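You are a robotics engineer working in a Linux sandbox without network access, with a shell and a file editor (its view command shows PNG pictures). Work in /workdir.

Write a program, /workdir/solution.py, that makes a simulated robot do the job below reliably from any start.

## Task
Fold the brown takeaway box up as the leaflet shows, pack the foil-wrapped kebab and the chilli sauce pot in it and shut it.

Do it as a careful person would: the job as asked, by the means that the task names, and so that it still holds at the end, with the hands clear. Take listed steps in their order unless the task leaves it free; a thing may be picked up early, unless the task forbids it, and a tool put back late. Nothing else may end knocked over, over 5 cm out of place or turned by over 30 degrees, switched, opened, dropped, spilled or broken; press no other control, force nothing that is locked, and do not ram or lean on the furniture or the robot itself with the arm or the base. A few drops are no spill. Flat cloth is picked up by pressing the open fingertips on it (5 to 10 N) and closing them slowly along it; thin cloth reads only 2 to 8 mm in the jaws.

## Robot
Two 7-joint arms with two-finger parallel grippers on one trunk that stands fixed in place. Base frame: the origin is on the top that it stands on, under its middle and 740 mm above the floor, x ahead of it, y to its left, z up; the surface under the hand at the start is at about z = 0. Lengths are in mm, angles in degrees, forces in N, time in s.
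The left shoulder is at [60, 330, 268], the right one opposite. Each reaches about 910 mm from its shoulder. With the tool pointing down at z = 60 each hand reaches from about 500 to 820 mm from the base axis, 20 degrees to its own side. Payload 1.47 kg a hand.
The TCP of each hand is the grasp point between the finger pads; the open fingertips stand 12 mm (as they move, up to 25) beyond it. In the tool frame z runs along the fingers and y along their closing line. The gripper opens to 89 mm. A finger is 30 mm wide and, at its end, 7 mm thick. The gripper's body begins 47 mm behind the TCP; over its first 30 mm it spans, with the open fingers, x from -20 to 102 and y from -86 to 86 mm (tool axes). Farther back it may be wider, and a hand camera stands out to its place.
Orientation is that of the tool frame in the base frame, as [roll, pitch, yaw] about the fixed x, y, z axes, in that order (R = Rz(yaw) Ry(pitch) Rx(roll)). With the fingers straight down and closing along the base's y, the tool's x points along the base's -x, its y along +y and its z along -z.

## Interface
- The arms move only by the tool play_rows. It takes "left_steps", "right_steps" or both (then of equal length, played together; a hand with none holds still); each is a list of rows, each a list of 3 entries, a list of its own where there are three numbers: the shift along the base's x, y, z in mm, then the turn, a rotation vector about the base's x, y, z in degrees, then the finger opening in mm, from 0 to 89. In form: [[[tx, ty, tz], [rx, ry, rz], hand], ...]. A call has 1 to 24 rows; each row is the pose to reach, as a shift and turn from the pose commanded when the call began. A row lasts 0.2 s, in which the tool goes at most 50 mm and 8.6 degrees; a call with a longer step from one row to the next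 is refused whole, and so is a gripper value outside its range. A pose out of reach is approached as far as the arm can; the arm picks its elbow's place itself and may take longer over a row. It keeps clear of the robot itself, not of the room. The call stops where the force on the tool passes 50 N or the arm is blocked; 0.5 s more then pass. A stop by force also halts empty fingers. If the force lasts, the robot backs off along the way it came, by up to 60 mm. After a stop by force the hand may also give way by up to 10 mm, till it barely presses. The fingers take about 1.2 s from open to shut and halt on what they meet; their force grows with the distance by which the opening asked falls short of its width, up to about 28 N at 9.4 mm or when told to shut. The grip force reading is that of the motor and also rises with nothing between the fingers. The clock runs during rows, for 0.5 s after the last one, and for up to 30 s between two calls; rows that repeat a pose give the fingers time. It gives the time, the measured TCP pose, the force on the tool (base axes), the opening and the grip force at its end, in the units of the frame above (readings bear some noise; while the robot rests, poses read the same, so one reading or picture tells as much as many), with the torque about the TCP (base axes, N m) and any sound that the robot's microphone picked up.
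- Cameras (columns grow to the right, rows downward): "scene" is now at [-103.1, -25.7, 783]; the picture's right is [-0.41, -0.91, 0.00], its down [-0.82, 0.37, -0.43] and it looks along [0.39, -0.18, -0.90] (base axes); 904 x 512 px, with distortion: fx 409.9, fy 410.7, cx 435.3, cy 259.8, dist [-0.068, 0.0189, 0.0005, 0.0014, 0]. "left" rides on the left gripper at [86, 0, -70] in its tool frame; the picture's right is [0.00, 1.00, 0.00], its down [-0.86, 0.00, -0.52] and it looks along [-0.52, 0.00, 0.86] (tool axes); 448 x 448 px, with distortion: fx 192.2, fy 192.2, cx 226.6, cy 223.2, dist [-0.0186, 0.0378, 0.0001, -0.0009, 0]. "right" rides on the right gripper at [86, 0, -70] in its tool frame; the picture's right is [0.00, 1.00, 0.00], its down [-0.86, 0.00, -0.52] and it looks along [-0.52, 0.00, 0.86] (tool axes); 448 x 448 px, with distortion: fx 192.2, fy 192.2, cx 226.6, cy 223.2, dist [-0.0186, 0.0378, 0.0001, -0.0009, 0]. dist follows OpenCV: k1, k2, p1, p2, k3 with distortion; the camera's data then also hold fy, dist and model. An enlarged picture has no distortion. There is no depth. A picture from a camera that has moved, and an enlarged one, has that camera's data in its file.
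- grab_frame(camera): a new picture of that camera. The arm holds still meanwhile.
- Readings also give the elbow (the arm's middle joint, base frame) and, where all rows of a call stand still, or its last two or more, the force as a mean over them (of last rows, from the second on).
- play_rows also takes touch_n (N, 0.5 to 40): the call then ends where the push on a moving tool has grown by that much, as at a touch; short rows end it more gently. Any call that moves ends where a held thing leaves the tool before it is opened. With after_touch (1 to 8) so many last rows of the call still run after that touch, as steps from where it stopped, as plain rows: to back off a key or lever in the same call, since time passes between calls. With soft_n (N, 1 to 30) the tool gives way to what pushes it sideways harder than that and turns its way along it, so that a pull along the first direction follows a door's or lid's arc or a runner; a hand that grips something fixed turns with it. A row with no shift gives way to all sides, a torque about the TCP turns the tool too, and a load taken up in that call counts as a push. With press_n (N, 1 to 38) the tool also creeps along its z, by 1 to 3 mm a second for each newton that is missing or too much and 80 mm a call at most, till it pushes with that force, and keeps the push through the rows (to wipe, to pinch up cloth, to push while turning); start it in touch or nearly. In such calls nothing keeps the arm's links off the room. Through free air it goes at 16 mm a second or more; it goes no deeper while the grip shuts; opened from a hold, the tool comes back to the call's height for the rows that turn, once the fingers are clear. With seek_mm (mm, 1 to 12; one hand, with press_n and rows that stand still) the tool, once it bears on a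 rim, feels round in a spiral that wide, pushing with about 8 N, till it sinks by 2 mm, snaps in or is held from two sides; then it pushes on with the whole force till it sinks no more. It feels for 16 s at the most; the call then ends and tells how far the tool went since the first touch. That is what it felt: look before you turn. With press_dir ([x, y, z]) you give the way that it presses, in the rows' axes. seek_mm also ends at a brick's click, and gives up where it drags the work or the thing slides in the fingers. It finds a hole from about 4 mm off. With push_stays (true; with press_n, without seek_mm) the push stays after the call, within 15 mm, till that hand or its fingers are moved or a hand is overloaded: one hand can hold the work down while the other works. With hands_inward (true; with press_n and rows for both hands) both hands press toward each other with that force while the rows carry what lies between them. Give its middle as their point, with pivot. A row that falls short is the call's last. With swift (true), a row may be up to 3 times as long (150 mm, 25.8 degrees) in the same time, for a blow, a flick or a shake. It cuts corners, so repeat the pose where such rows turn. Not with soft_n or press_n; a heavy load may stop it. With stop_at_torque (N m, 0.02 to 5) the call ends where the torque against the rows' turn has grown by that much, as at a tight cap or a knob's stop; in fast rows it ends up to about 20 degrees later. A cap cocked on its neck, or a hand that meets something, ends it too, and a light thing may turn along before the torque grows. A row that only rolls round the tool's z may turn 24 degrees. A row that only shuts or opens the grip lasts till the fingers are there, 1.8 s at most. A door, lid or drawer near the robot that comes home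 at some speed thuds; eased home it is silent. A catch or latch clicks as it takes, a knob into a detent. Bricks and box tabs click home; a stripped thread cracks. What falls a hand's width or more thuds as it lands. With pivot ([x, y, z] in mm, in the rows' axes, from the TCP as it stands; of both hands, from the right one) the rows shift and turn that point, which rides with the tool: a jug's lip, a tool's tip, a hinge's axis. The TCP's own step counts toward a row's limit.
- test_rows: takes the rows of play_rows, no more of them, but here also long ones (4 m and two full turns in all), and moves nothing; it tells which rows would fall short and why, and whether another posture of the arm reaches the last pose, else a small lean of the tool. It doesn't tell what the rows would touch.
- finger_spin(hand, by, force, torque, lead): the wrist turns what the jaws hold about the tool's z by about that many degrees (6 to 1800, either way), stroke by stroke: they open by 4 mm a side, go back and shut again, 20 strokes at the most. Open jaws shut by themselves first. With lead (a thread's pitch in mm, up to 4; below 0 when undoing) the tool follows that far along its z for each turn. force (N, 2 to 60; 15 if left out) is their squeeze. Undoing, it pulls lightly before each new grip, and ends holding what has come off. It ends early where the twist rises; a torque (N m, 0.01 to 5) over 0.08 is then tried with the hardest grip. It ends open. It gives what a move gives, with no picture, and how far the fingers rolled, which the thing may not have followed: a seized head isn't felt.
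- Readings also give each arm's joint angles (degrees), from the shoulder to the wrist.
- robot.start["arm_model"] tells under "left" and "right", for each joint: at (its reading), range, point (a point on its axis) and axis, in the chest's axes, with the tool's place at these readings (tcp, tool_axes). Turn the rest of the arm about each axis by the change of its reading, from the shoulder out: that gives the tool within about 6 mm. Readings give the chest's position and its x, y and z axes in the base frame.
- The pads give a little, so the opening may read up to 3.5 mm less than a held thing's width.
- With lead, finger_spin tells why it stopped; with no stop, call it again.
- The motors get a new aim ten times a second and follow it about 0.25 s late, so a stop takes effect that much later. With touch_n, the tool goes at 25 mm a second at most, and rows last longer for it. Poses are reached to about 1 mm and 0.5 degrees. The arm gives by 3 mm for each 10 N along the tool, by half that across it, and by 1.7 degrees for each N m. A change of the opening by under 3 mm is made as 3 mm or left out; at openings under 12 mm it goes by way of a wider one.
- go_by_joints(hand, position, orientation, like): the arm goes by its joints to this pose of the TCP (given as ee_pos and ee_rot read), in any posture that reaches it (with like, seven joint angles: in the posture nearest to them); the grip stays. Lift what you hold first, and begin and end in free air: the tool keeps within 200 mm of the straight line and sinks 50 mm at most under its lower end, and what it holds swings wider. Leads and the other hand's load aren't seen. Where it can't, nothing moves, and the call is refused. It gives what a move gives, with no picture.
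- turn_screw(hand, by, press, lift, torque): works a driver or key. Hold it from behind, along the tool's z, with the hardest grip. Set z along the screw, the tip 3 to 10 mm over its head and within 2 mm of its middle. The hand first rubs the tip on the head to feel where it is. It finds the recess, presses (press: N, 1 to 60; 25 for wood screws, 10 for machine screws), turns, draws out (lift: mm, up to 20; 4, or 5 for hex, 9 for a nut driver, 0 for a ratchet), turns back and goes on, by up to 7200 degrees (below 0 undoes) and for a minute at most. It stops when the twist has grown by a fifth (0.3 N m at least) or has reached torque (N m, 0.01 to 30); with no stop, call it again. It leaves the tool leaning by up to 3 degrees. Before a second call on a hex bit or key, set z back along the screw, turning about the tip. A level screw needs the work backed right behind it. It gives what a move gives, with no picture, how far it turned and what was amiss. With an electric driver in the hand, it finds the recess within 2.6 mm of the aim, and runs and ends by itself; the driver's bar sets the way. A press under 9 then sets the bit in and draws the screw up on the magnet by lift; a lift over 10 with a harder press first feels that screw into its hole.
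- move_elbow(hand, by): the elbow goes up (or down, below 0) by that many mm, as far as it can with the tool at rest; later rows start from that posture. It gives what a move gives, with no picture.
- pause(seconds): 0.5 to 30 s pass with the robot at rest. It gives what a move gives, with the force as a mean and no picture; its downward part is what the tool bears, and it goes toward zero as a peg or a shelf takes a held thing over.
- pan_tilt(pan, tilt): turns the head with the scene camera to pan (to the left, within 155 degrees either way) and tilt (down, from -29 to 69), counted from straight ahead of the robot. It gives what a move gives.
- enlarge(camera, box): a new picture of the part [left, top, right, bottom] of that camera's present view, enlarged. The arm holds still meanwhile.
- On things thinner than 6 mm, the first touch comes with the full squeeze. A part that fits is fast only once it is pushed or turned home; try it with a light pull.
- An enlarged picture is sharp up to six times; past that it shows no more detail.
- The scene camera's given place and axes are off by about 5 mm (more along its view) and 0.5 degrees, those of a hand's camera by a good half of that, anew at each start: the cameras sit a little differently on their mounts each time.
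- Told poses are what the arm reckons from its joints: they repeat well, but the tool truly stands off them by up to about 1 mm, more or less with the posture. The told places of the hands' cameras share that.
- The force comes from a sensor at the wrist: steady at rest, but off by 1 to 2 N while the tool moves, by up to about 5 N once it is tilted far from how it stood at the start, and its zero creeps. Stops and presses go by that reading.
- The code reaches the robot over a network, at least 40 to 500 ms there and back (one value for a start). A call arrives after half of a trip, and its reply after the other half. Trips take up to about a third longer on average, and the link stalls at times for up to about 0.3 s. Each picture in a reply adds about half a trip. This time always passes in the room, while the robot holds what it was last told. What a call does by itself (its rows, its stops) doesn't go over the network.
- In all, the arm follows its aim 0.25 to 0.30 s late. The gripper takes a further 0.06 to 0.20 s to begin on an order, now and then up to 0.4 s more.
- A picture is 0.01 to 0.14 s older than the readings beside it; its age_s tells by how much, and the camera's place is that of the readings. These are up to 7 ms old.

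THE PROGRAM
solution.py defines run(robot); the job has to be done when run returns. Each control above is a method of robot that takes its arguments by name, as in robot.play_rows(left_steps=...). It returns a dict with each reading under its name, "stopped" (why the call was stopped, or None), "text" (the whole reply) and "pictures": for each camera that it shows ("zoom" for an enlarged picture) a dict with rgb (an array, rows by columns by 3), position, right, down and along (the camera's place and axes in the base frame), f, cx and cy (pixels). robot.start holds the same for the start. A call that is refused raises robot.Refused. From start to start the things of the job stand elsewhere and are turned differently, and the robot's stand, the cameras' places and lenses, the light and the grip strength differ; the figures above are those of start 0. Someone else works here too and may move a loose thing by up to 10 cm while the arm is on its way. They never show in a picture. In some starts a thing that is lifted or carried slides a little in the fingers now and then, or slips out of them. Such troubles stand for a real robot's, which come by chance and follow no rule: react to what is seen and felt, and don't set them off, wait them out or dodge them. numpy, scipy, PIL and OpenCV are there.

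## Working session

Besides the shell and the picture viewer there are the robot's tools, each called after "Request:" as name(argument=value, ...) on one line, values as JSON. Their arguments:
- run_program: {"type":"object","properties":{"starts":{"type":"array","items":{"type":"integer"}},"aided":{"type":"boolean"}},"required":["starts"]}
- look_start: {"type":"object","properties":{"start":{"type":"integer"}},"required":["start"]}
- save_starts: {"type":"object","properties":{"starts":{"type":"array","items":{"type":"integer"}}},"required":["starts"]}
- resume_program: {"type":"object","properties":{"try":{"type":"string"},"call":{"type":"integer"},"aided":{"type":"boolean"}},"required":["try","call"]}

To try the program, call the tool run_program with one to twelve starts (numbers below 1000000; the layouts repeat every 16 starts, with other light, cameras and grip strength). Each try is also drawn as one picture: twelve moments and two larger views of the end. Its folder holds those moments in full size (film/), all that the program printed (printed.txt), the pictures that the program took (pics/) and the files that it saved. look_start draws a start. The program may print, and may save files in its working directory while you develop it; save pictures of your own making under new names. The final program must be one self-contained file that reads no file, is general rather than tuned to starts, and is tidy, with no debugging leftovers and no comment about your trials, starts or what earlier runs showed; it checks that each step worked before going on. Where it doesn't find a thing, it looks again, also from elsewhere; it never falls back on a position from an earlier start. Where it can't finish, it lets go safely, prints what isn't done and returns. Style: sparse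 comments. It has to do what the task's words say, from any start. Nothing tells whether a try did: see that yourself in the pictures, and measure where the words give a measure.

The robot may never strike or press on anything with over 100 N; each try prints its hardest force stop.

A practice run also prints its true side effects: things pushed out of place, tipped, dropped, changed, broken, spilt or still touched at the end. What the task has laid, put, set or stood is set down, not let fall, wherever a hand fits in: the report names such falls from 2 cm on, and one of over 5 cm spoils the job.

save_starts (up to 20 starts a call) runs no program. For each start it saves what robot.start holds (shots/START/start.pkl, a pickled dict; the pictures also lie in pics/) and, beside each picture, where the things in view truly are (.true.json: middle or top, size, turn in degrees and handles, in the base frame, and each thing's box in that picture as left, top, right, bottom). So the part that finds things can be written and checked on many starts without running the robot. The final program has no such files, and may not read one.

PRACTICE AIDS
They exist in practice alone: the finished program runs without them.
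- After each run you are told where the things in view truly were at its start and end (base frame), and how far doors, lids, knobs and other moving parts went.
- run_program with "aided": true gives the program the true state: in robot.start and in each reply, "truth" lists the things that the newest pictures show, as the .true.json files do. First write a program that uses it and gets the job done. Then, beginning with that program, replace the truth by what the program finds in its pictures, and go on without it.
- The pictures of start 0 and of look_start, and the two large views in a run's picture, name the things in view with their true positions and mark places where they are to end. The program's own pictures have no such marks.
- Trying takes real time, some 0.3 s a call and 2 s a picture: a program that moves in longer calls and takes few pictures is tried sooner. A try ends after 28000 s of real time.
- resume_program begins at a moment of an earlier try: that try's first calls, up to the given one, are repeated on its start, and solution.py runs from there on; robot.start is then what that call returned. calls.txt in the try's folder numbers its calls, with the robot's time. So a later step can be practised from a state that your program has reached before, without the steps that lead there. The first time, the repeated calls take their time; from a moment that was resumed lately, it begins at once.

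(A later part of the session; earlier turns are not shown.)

```bash
cd /workdir; cat kin.py; cat coll.py; cat /tmp/a.py; cat /tmp/e.py; cat /tmp/g.py; cat solution.py | tail -40
```

```text
import pickle,numpy as np
exec(open('/workdir/core.py').read())
S=pickle.load(open('/workdir/shots/1/start.pkl','rb'))
ARM={h:Arm(S['arm_model'][h],np.array(S['chest position'])) for h in SIDE}
def Q(h,tip,R,op=0):
    p=tip-R[:,2]*tip_length(op); q=ARM[h].posture(p,R); e=np.linalg.norm(ARM[h].forward(q)[0]-p)
    return np.round(q).astype(int).tolist(),('MISS %.0f'%e if e>1 else '')
# offline clearance of the gripper against the box's panels
exec(open('/workdir/kin.py').read())
exec(open('/workdir/steps.py').read())
def _loft(secs,step=4):
    P=[]
    for (z0,a0),(z1,a1) in zip(secs,secs[1:]):
        for k in np.linspace(0,1,int(abs(z1-z0)/step)+2):
            x0,x1,y0,y1,n=np.array(a0)*(1-k)+np.array(a1)*k; z=z0+(z1-z0)*k
            t=np.linspace(0,2*np.pi,int((x1-x0+y1-y0)*2/step)+8)
            c,s=np.cos(t),np.sin(t); r=(abs(c)**n+abs(s)**n)**(-1/n)
            P.append(np.c_[(x0+x1)/2+r*c*(x1-x0)/2,(y0+y1)/2+r*s*(y1-y0)/2,np.full_like(t,z)])
    return np.vstack(P)
_G={}
def gripper(op):
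    op=round(op)
    if op not in _G:
        L=tip_length(op); h=op/2; k=52+34*op/89
        pad=_loft([(L,(-15,15,h,h+7,12)),(L-38,(-15,15,h,h+7,12))],2)
        rib=_loft([(L-9,(-8,8,h+6,h+13,8)),(L-44,(-10,10,h+6,h+14,8))],2)
        link=_loft([(L-44,(-12,12,h+2,h+15,8)),(L-62,(-13,13,h*.6+4,k,8)),(-60,(-13,13,20,k,8)),(-77,(-13,13,20,55,8))])
        m=np.array([1,-1,1])
        _G[op]={'pad':np.vstack([pad,pad*m]),'rib':np.vstack([rib,rib*m]),'link':np.vstack([link,link*m]),
          'body':_loft([(-47,(-20,20,-42,42,3)),(-77,(-24,24,-52,52,3)),(-115,(-37,37,-52,52,2.5)),(-160,(-45,45,-45,45,2)),(-240,(-45,45,-45,45,2))],6),
          'cam':_loft([(-47,(15,102,-22,22,8)),(-77,(15,102,-26,26,8)),(-140,(30,60,-22,22,8))],5)}
    return _G[op]
def panels(front=90,back=90,lid=0,tuck=0,wing=(0,0),fe=(0,0),be=(0,0),outer=(0,0),top=(0,0),inner=(0,0)):
    """index 0: t=-1, 1: t=+1.  name -> origin,u,v,polygon"""
    P={}
    def d(side,a): return np.array([side*cos(a),0,sin(a)])
    def rect(l,w): return [(0,-w),(l,-w),(l,w),(0,w)]
    EAR=[(3,0),(57,0),(57,35),(43,58.5),(7,58.5),(3,55)]
    WING=[(2,0),(6,12),(16,26),(31,39),(50,48),(75,54),(100,54),(119,0)]
    of=np.array([63.5,0,1.]); ob=np.array([-63.5,0,1.])
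    P['front']=(of,d(1,front),EY,rect(59.5,98)); P['back']=(ob,d(-1,back),EY,rect(60,98))
    ol=ob+60*d(-1,back); P['lid']=(ol,d(-1,back+lid),EY,rect(123.5,93))
    P['tuck']=(ol+123.5*d(-1,back+lid),d(-1,back+lid+tuck),EY,[(0,-89),(40,-89),(55,-72),(55,72),(40,89),(0,89)])
    for i,t in enumerate((-1,1)):
        n='-+'[i]
        P['fe'+n]=(of+t*98.5*EY,d(1,front),t*EY*cos(fe[i])+d(1,front+90)*sin(fe[i]),EAR)
        P['be'+n]=(ob+t*98.5*EY,d(-1,back),t*EY*cos(be[i])+d(-1,back+90)*sin(be[i]),EAR)
        P['wing'+n]=(ol+t*93*EY,d(-1,back+lid),t*EY*cos(wing[i])+d(-1,back+lid+90)*sin(wing[i]),WING)
        e=lambda a:np.array([0,t*cos(a),sin(a)])
        o=np.array([0,t*101,1.]); P['outer'+n]=(o,e(outer[i]),EX,rect(60,64))
        o=o+60*e(outer[i])+4.5*e(outer[i]+top[i]); P['inner'+n]=(o,e(outer[i]+top[i]+inner[i]),EX,[(0,-61),(59,-58),(59,58),(0,61)])
    return P
def _dist(W,o,u,v,poly):
    n=np.cross(u,v); q=np.c_[(W-o)@u,(W-o)@v]; h=(W-o)@n
    A=np.array(poly,float); B=np.roll(A,-1,0); E=B-A
    rel=q[:,None]-A; k=np.clip((rel*E).sum(2)/(E*E).sum(1),0,1)
    e=np.linalg.norm(rel-k[...,None]*E,axis=2).min(1)
    c=E[:,0]*rel[...,1]-E[:,1]*rel[...,0]; inside=(c>=0).all(1)|(c<=0).all(1)
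    dist=np.where(inside,abs(h),np.hypot(e,h))
    near=inside&(abs(h)<2.5)
    if near.any() and (h[near].min()<0<h[near].max()): return -e[near].max()
    return dist.min()-0.9
def cloud(f,pose):
    tip,R,op=pose; p=np.asarray(tip)-R[:,2]*tip_length(op)
    return {k:(p+G@R.T-f.origin)@f.R for k,G in gripper(op).items()}
def clear(f,pose,P,limit=9,floor=True):
    C=cloud(f,pose); out=[]
    for n,pan in P.items():
        r=[(_dist(W,*pan),k) for k,W in C.items()]
        out+=['%s/%s %.0f'%(n,k,x) for x,k in r if x<limit]
    if floor: out+=['floor/%s %.0f'%(k,W[:,2].min()) for k,W in C.items() if W[:,2].min()<limit]
    return ', '.join(out)
def apart(f,a,b):
    from scipy.spatial import cKDTree
    A=np.vstack(list(cloud(f,a).values())); B=np.vstack(list(cloud(f,b).values()))
    return round(cKDTree(A).query(B)[0].min())
class Dry(Hands):
    """plays rows without physics; reports the least clearance per call"""
    def __init__(s,f,P,names=('lid','wing','tuck'),limit=12):
        class R: start=S
        super().__init__(R); s.f=f; s.P=P; s.names=names; s.limit=limit; s.last=dict(S); s.n=0; s.quiet=False
        for h in SIDE: s.last[h+'_grip_width']=2; s.last[h+'_contact_force']=[0,0,0]
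    def put(s,h,tip,R,op):
        s.opening[h]=op; s.aim[h]=(np.asarray(tip,float)-R[:,2]*tip_length(op),R)
    def measured(s,h): return s.aim[h] if hasattr(s,'aim') else super().measured(h)
    def tell(s,*a): print('--',a[0])
    def q(s,h): pass
    def swing(s,h,tip,R): s.put(h,tip,R,s.opening[h])
    def touch(s,h,by,*a,**k): s.shift(h,np.asarray(by)*.6); return True
    def call(s,name,**k):
        if name=='play_rows':
            worst={}; n=len(k.get('left_steps') or k.get('right_steps')); qs={}
            for i in range(n):
                now={h:s.pose(h) for h in SIDE}
                for h in SIDE:
                    if h+'_steps' in k:
                        t,r,g=k[h+'_steps'][i]; R=Rotation.from_rotvec(np.radians(r)).as_matrix()@s.aim[h][1]
                        assert np.linalg.norm(np.array(t)-(k[h+'_steps'][i-1][0] if i else 0))<=50
                        now[h]=(s.aim[h][0]+t+R[:,2]*tip_length(g),R,g); C=cloud(s.f,now[h])
                        qs.setdefault(h,[]).append(Q(h,*now[h])[0])
                        for part,W in C.items():
                            if part not in('pad','rib'): worst[h[0]+':floor/'+part]=min(worst.get(h[0]+':floor/'+part,99),W[:,2].min())
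                            for nm,pan in s.P.items():
                                if nm.startswith(s.names):
                                    key=h[0]+':'+nm+'/'+part; worst[key]=min(worst.get(key,99),_dist(W,*pan))
                if np.linalg.norm(now['left'][0]-now['right'][0])<330: worst['hands']=min(worst.get('hands',99),apart(s.f,now['left'],now['right'])-15)
            s.n+=1
            txt=' '.join('%s J1 %d..%d J4<%d J5 %d..%d J6>%d J7 %d..%d'%(h[0],q[:,0].min(),q[:,0].max(),q[:,3].max(),q[:,4].min(),q[:,4].max(),q[:,5].min(),q[:,6].min(),q[:,6].max()) for h,q in ((h,np.array(v)) for h,v in qs.items()))
            print(s.n,txt,'|',', '.join('%s %.0f'%x for x in worst.items() if x[1]<s.limit))
        return dict(stopped=None,text='')
exec(open('/workdir/coll.py').read())
f=Frame(265,0,180); b=Dry(f,panels(back=89,fe=(90,90),be=(90,90),outer=(90,90),top=(90,90),inner=(90,90)),names=('lid','wing','tuck','front','inner'))
L,R='left','right'
b.put(L,np.array([213,473,110.]),Frame(0,0,43).tool(0,12),43); b.put(R,np.array([290,-340,104.]),down(-90),36)
put(b,f,R,15,13.8,down(-90),47)
put(b,f,L,-33,16.8,f.tool(0,10),60)
print('take'); take_tuck(b,f,L); fold_wing(b,f,R)
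b.P.update({k:v for k,v in panels(back=89,wing=(0,90)).items() if k=='wing+'})
take_tuck(b,f,R); drop_tuck(b,f,L); fold_wing(b,f,L)
b.P.update({k:v for k,v in panels(back=89,wing=(90,90)).items() if k=='wing-'})
pin_box(b,f,L); drop_tuck(b,f,R); take_tuck(b,f,R,-90); b.names=('front',); crease_tuck(b,f,R); shut_lid(b,f,R)
import pickle,time
exec(open('/workdir/core.py').read()); exec(open('/workdir/vision.py').read())
ALL={}
for s in range(12):
    d=pickle.load(open(f'/workdir/runs/043_start{s}/survey.pkl','rb')); t0=time.time()
    M={c:np.zeros(6) for c in ('scene','left','right')}
    V=[View(p['cam'],p,M[p['cam']]) for p in d['D']]
    f=search(V[0],{},Frame(220,0,0),range(-180,180,4)); t1=time.time()
    f0,n0=fit([V[0]],f,{})
    g,n=fit([V[i] for i in (1,2,3,4,5)],f0,{},True)
    e=lambda f:np.round(np.r_[f.origin[:2],f.heading]-d['box'],1)
    print(s,e(f),e(f0),n0,e(g),n,'t%.1f %.1f'%(t1-t0,time.time()-t1),[np.round(m,1).tolist() for m in M.values()][0],[np.round(np.log(V[a].white/V[b].white),2).tolist() for a,b in ((1,4),)])
    ALL[s]=(M,g)
    # residual by model point
    pts,nr,fo=V[3].edges(g,{},4); G=g.local(V[3].ground(fo,1)); ALL[s]+=(pts,G)
pickle.dump({s:(v[0],(*v[1].origin[:2],v[1].heading),v[2],v[3]) for s,v in ALL.items()},open('/workdir/tmp/cal.pkl','wb'))
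import pickle,time
exec(open('/workdir/kin.py').read()); exec(open('/workdir/vision.py').read())
C=pickle.load(open('/workdir/tmp/cal.pkl','rb'))
def links(k):
    return sum((ARM[h].links(ARM[h].posture(np.array([340,SIDE[h]*340,302.]) if k<4 else np.array([310,SIDE[h]*250,282.]),down(0 if k<4 else SIDE[h]*90))) for h in SIDE),[])
CH=[(33,112),(213,473),(166,462),(191,482),(187,456),(198,460),(159,508),(156,563),(171,158),(158,138),(194,546),(221,621)]
for s in range(12):
    d=pickle.load(open(f'/workdir/runs/043_start{s}/survey.pkl','rb')); M=C[s][0]; t0=time.time()
    V=[View(p['cam'],p,M[p['cam']],links(k)) for k,p in enumerate(d['D'])]
    e=table_edge(V[0]); k=d['truth']['foil-wrapped kebab']; K=[]; P=[]
    for v in V:
        sc,p,y=find_kebab(v,e); dd=p[:2]-k['centre'][:2]
        K.append('%.2f'%sc+('(%d,%d,%d)'%(*dd,(y-k['yaw']+90)%180-90) if np.hypot(*dd)<50 else ''))
        q=''
        for col,p,*sc in find_pots(v,e):
            T={'G':(285,190 if s in(0,8,9) else 490),'P':(85,190 if s in(0,8,9) else 490),'C':CH[s]}
            n=min(T,key=lambda n:np.hypot(*(p[:2]-T[n]))); dd=np.hypot(*(p[:2]-T[n]))
            q+=('%s%s%d'%(n,col[0],dd) if dd<20 else '?%s(%d,%d)'%(col[0],*p[:2]))+('/%d '%(sc[0]*100) if sc else ' ')
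        P.append(q)
    print(s,e,' '.join(K),'t%.1f'%(time.time()-t0)); print('    ','|'.join(P))
        return r
    def true_box(s):
        t=s.truth['box']; a=t['yaw']-90; c=np.array(t['centre'][:2],float)
        L=[(0,0)]; W=[c]
        for n,p in PIV.items():
            if n in s.truth: L.append(p); W.append(s.truth[n]['pivot'][:2])
        L=np.array(L,float); W=np.array(W,float)
        if len(L)>=3:
            l=L-L.mean(0); w=W-W.mean(0); a2=np.degrees(np.arctan2((l[:,0]*w[:,1]-l[:,1]*w[:,0]).sum(),(l*w).sum()))
            a+=np.clip((a2-a+180)%360-180,-.5,.5)
        c=(W-L@rot(EZ,a)[:2,:2].T).mean(0)
        return Frame(*c,a)
    def ang(s,skip=()):
        return ' '.join('%s=%.0f'%(n.replace('left ','L').replace('right ','R').replace(' wall','').replace(' ',''),t['now']) for n,t in sorted(s.truth.items()) if 'now' in t and abs(t['now'])>1.5 and not any(k in n for k in s.skip))
    def tell(s,tag,*hands):
        f=s.true_box(); t=s.truth['box']
        print('#%d'%s.n,tag,'box %.1f %.1f %.1f'%(*f.origin[:2],f.heading),('z%g tilt%g'%(t['centre'][2],t['tilt']) if t['tilt'] or t['centre'][2]>1 else ''),'|',s.ang(),*['| %s tip%s f%s'%(h[0],np.round(f.local(s.tip(h)),1).tolist(),np.round(s.force(h)@f.R,1).tolist()) for h in hands])
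    def snap(s,cam='scene',box=None):
        return s.call('grab_frame',camera=cam) if box is None else s.call('enlarge',camera=cam,box=box)
    def q(s,h): print('   q',h,s.last[h+'_joint angles'])
    def zoom(s,P,r=110,cam='scene'):
        c=s.snap(cam)['pictures'][cam]; d=np.asarray(P)-np.array(c['position']); z=d@c['along']
        u=c['cx']+c['f']*(d@c['right'])/z; v=c['cy']+c['f']*(d@c['down'])/z; k=c['f']*r/z
        H,W=c['rgb'].shape[:2]
        return s.snap(cam,[int(max(0,u-k)),int(max(0,v-k)),int(min(W,u+k)),int(min(H,v+k))])
import pickle
def run(robot):
    b=Dev(robot); D=[]
    def shot(cam,box=None):
        r=b.snap(cam,box); p=dict(next(iter(r['pictures'].values())) if box else r['pictures'][cam]); p['cam']=cam
        if cam!='scene': p['tool']=b.measured(cam)
        D.append(p)
    b.call('pan_tilt',pan=0,tilt=64)
    for h in sorted(SIDE,key=lambda h:abs(b.measured(h)[0][1]),reverse=True):
        b.swing(h,[340,SIDE[h]*340,290],down(0)); b.q(h)
    shot('scene'); shot('left'); shot('right'); shot('scene',[250,100,650,460]); f=b.true_box()
    b.play({h:[(np.array([310,SIDE[h]*250,270]),down(SIDE[h]*90))] for h in SIDE})
    b.call('pause',seconds=0.5)
    shot('left'); shot('right')
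    pickle.dump(dict(D=D,truth=b.truth,box=(*f.origin[:2],f.heading)),open('survey.pkl','wb'))
```

View /workdir/start0/pics/000_scene.png

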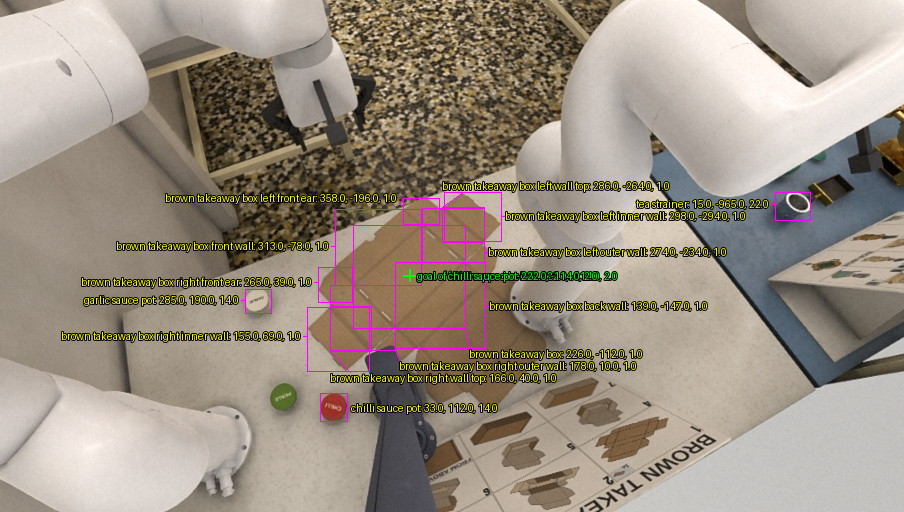

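```bash
cd /workdir && ls runs | tr '\n' ' '; ls runs/037_start1 | head; ls runs/037_start1/.. | head -0; find runs -name "*.py" | head; cat runs/037_start1/calls.txt | head -5; ls tmp
```

```text
002_start1 003_start0 004_start0 005_start0 006_start0 007_start0 008_start1 009_start1 010_start1 011_start1 012_start1 013_start1 014_start1 015_start1 016_start1 017_start1 018_start1 019_start1 020_start1 021_start1 022_start1 023_start1 024_start1 025_start1 026_start1 027_start1 028_start1 029_start1 030_start1 031_start1 032_start1 033_start1 034_start1 035_start1 036_start1 037_start1 038_start1 039_start1 040_start1 041_start1 042_start1 043_start0 043_start1 043_start10 043_start11 043_start2 043_start3 043_start4 043_start5 043_start6 043_start7 043_start8 043_start9 calls.txt
film
film.png
pics
printed.txt
solution.py
runs/043_start4/solution.py
runs/033_start1/solution.py
runs/043_start5/solution.py
runs/025_start1/solution.py
runs/014_start1/solution.py
runs/028_start1/solution.py
runs/026_start1/solution.py
runs/029_start1/solution.py
runs/019_start1/solution.py
runs/043_start0/solution.py
1 1.2 s play_rows
2 3.4 s go_by_joints
3 5.2 s play_rows
4 6.6 s play_rows
5 10.1 s play_rows
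a.png
blank.png
cal.pkl
cd.png
col.png
core_v1.py
g0.png
g1.png
g2.png
g3.png
k.png
leaf.png
m16.png
steps_035.py
steps_v1.py
sv.png
top.png
z.png
```

```bash
cd /workdir && for r in 023 024 025 026 027 035 037 038 039 042; do echo "=== $r"; awk '/^def run/{p=1} p' runs/${r}_start1/solution.py; done; cat runs/037_start1/calls.txt | tail -3
```

```text
=== 023
def run(robot):
    b=Dev(robot); f=b.true_box(); hand='left'; far='right'; s=f.side(hand)
    k=b.truth['foil-wrapped kebab']
    shift_kebab(b,far,np.array(k['centre']),k['yaw'],np.array([290,-340,0]),90)
    print(b.truth['foil-wrapped kebab'])
    raise_front(b,f,hand)
    b.move(far,(np.array([330,-400,220]),down(-60)))
    f=b.true_box()
    goal=Frame(295,10,-180*s)
    fr=[Frame(270,10,f.heading)]+[Frame(270+25*t,10,f.heading+(goal.heading-f.heading)*t) for t in np.linspace(0,1,19)[1:]]
    f=carry(b,hand,f,fr)
    b.tell('turned',hand); b.q(hand)
    t=f.side(far)
    hold(b,far,f.at(0,t*200,0),f.tool(t*90),80)
    b.tell('held',hand,far)
    b.move(hand,(None,None,50),(None,),(None,))
    b.move(hand,(b.pose(hand)[0]+f.R@[15,0,0],None,70),(b.pose(hand)[0]+f.R@[15,0,100],))
    b.tell('free',hand,far)
    raise_back(b,f,hand)
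    b.snap()
=== 024
def run(robot):
    b=Dev(robot); f=b.true_box(); hand='left'; far='right'; s=f.side(hand)
    b.opening[far]=80
    raise_back(b,f,hand)
    b.snap()
=== 025
def run(robot):
    b=Dev(robot); f=b.true_box(); hand='left'; far='right'; s=f.side(hand)
    b.opening[hand]=0; b.opening[far]=85
    t=f.side(far)
    hold(b,far,f.at(0,t*203,0),f.tool(t*90,0,t*14),88,26,soft_n=2)
    b.tell('held',hand,far); b.q(far)
    b.move(hand,(None,None,30),(None,),(None,))
    b.move(hand,(b.pose(hand)[0]+f.R@[22,0,0],None,50),(b.pose(hand)[0]+f.R@[35,0,60],))
    f=b.true_box()
    overfold_front(b,f,hand,t*45)
    f=b.true_box()
    raise_back(b,f,hand,t*45)
    f=b.true_box()
    fold_ears(b,f,hand)
    b.tell('end',far)
    b.snap()
=== 026
def run(robot):
    b=Dev(robot); f=b.true_box(); hand='left'; far='right'; s=f.side(hand)
    b.opening[hand]=0; b.opening[far]=88
    fold_ears(b,f,hand)
    t=f.side(hand)
    b.move(hand,(f.at(0,t*250,120),f.tool(t*90,0,-t*1)))
    release(b,far,110)
    b.move(far,(f.at(5,-t*55,110),f.tool(-t*90,0,-t*15),50))
    hold(b,far,f.at(5,-t*55,0),None,50,22,soft_n=2)
    b.tell('held',far)
    f=b.true_box()
    start=f.at(0,t*248,0); inward=-t*f.R[:,1]
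    b.move(hand, (start + EZ * 30,), (start + EZ * 9,))
    b.touch(hand, -EZ * 15, 2, 1)
    b.touch(hand, inward * 18, 2.5, 1)
    b.tell('edge',hand); b.q(hand)
    b.press(hand, 3.5, inward)
    b.tell('push',hand)
    p = b.pose(hand)[0]; L=123
    for zs in ((2,4,6),(8,10,12),(15,18,21),(24,27,30),(34,38,42),(46,50,54),(58,62,66),(70,74,78)):
        b.move(hand, *[(p + inward * (0.5+z/40 + L - np.sqrt(L ** 2 - z * z)) + EZ * z,) for z in zs])
        b.tell(zs[-1],hand)
    b.shift(hand,-inward*40)
    b.tell('off',hand)
    b.snap()
=== 027
def run(robot):
    b=Dev(robot); f=b.true_box(); L='left'; R='right'
    b.opening[L]=0; b.opening[R]=88
    b.move(L,(f.at(-130,-20,60),),(f.at(-140,-230,120),),(f.at(0,-200,120),f.tool(-90)))
    b.q(L)
    take_front(b,f,L)
    release(b,R,110)
    f=carry(b,L,b.true_box(),[Frame(345,70,180)])
    b.tell('moved',L)
    fold_ears(b,f,R)
    f=carry(b,L,f,[Frame(345,20,180)])
    take_front(b,f,R)
    drop_front(b,f,L)
    b.shift(L,np.array([40,60,0.]))
    f=carry(b,R,f,[Frame(345,-30,180)])
    fold_ears(b,f,L)
    b.tell('end',R)
    b.snap()
=== 035
def run(robot):
    b=Dev(robot); f=b.true_box(); L='left'; R='right'
    b.opening[L]=0; b.opening[R]=88
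    f=carry(b,L,f,[Frame(345,30,195)])
    fold_ears(b,f,R)
    f=carry(b,L,f,[Frame(345,0,180)])
    take_front(b,f,R)
    drop_front(b,f,L)
    b.shift(L,np.array([0,60,0.]))
    f=carry(b,R,f,[Frame(345,-30,165)])
    fold_ears(b,f,L)
    b.tell('end',R)
    b.skip=('right',)
    roll_side(b,f,L)
    b.zoom(f.at(0,-60,30),150)
=== 037
def run(robot):
    b=Dev(robot); f=b.true_box(); L='left'; R='right'
    b.opening[L]=80; b.opening[R]=0
    b.move(L,(f.at(30,-120,130),))
    f=carry(b,R,f,[Frame(345,0,180)])
    swap(b,f,L)
    f=carry(b,L,f,[Frame(345,30,195)])
    b.skip=('left',)
    roll_side(b,f,R)
    b.move(R,(f.at(30,200,130),))
    f=carry(b,L,f,[Frame(300,0,180)])
    drop_front(b,f,L)
    b.skip=()
    b.move(L,(np.array([280,380,200]),))
    b.tell('box')
    b.zoom([213,473,14],60); b.zoom([213,473,14],50,'left')
    k=b.truth['foil-wrapped kebab']; at=np.r_[k['centre'][:2],4]
    pick(b,R,at,down(away(b,R,at,k['yaw'],k['yaw']+180)),70,36)
    to=f.at(22,0,5.8)
    put(b,R,to,down(away(b,R,to,f.heading+90,f.heading-90)),50)
    b.move(R,(f.at(30,220,150),))
    at=np.array([213,473,8.]); out=b.arms[L].outward(at)
    g=Frame(213,473,out)
    pick(b,L,at,g.tool(0,12),62,43)
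    b.move(L,(np.array([300,250,120]),Frame(0,0,-40).tool(0,12)),step=20,loaded=True)
    put(b,L,f.at(-28.5,0,9.8),f.tool(0,12),60)
    b.move(L,(f.at(60,-220,150),f.tool(180)))
    b.zoom(f.at(0,0,30),150)
    print(b.truth['chilli sauce pot'],b.truth['foil-wrapped kebab']); b.tell('end')
=== 038
def run(robot):
    b=Dev(robot); R='right'
    g=Frame(0,0,0); T=g.tool(90,0,-89.9)
    b.swing(R,np.array([300,-250,380.]),down(90))
    b.move(R,(np.array([290,-60,380.]),T))
    for op in (0,40,52,88):
        b.grip(R,op); b.move(R,*[(None,)]*5)
        p,Rr=b.measured(R); r=b.zoom(p-40*Rr[:,2],110)
        print(op,p.tolist(),Rr.round(4).tolist())
=== 039
def run(robot):
    b=Dev(robot); f=b.true_box(); L='left'; R='right'
    b.tell('start')
    k=b.truth['foil-wrapped kebab']; at=np.r_[k['centre'][:2],12]
    pick(b,R,at,down(away(b,R,at,k['yaw'],k['yaw']+180)),70,36)
    to=f.at(15,0,0)
    put(b,f,R,15,13.8,down(-90),47)
    b.snap(); f=b.true_box(); b.tell('kebab')
    at=np.array([213,473,15.]); out=b.arms[L].outward(at)
    g=Frame(213,473,out)
    pick(b,L,at,g.tool(0,10),62,43)
    put(b,f,L,-33,16.8,f.tool(0,10),60)
    b.zoom(f.at(0,0,30),150)
    f=b.true_box()
    print(f.local(b.truth['chilli sauce pot']['centre']),f.local(b.truth['foil-wrapped kebab']['centre'])); b.tell('packed')
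    b.skip=('wall top','inner','outer','ear')
    take_tuck(b,f,L); fold_wing(b,f,R); b.snap(); b.tell('w1')
    take_tuck(b,f,R); drop_tuck(b,f,L); fold_wing(b,f,L); b.snap(); b.tell('w2')
=== 042
def run(robot):
    b=Dev(robot); f=b.true_box(); L='left'; R='right'
    b.opening[R]=0; b.opening[L]=0
    b.skip=('wall top','inner','outer','ear')
    pin_box(b,f,L); drop_tuck(b,f,R); take_tuck(b,f,R,-90); crease_tuck(b,f,R); b.snap(); b.tell('creased')
    shut_lid(b,f,R); b.snap(); b.tell('shut')
    release(b,L); b.move(L,(f.at(42,-250,150),)); b.move(R,(f.at(42,250,150),)); b.call('pause',seconds=10); b.zoom(f.at(0,0,30),150); b.tell('end')
174 460.7 s play_rows
175 460.8 s grab_frame
176 461.0 s enlarge
```

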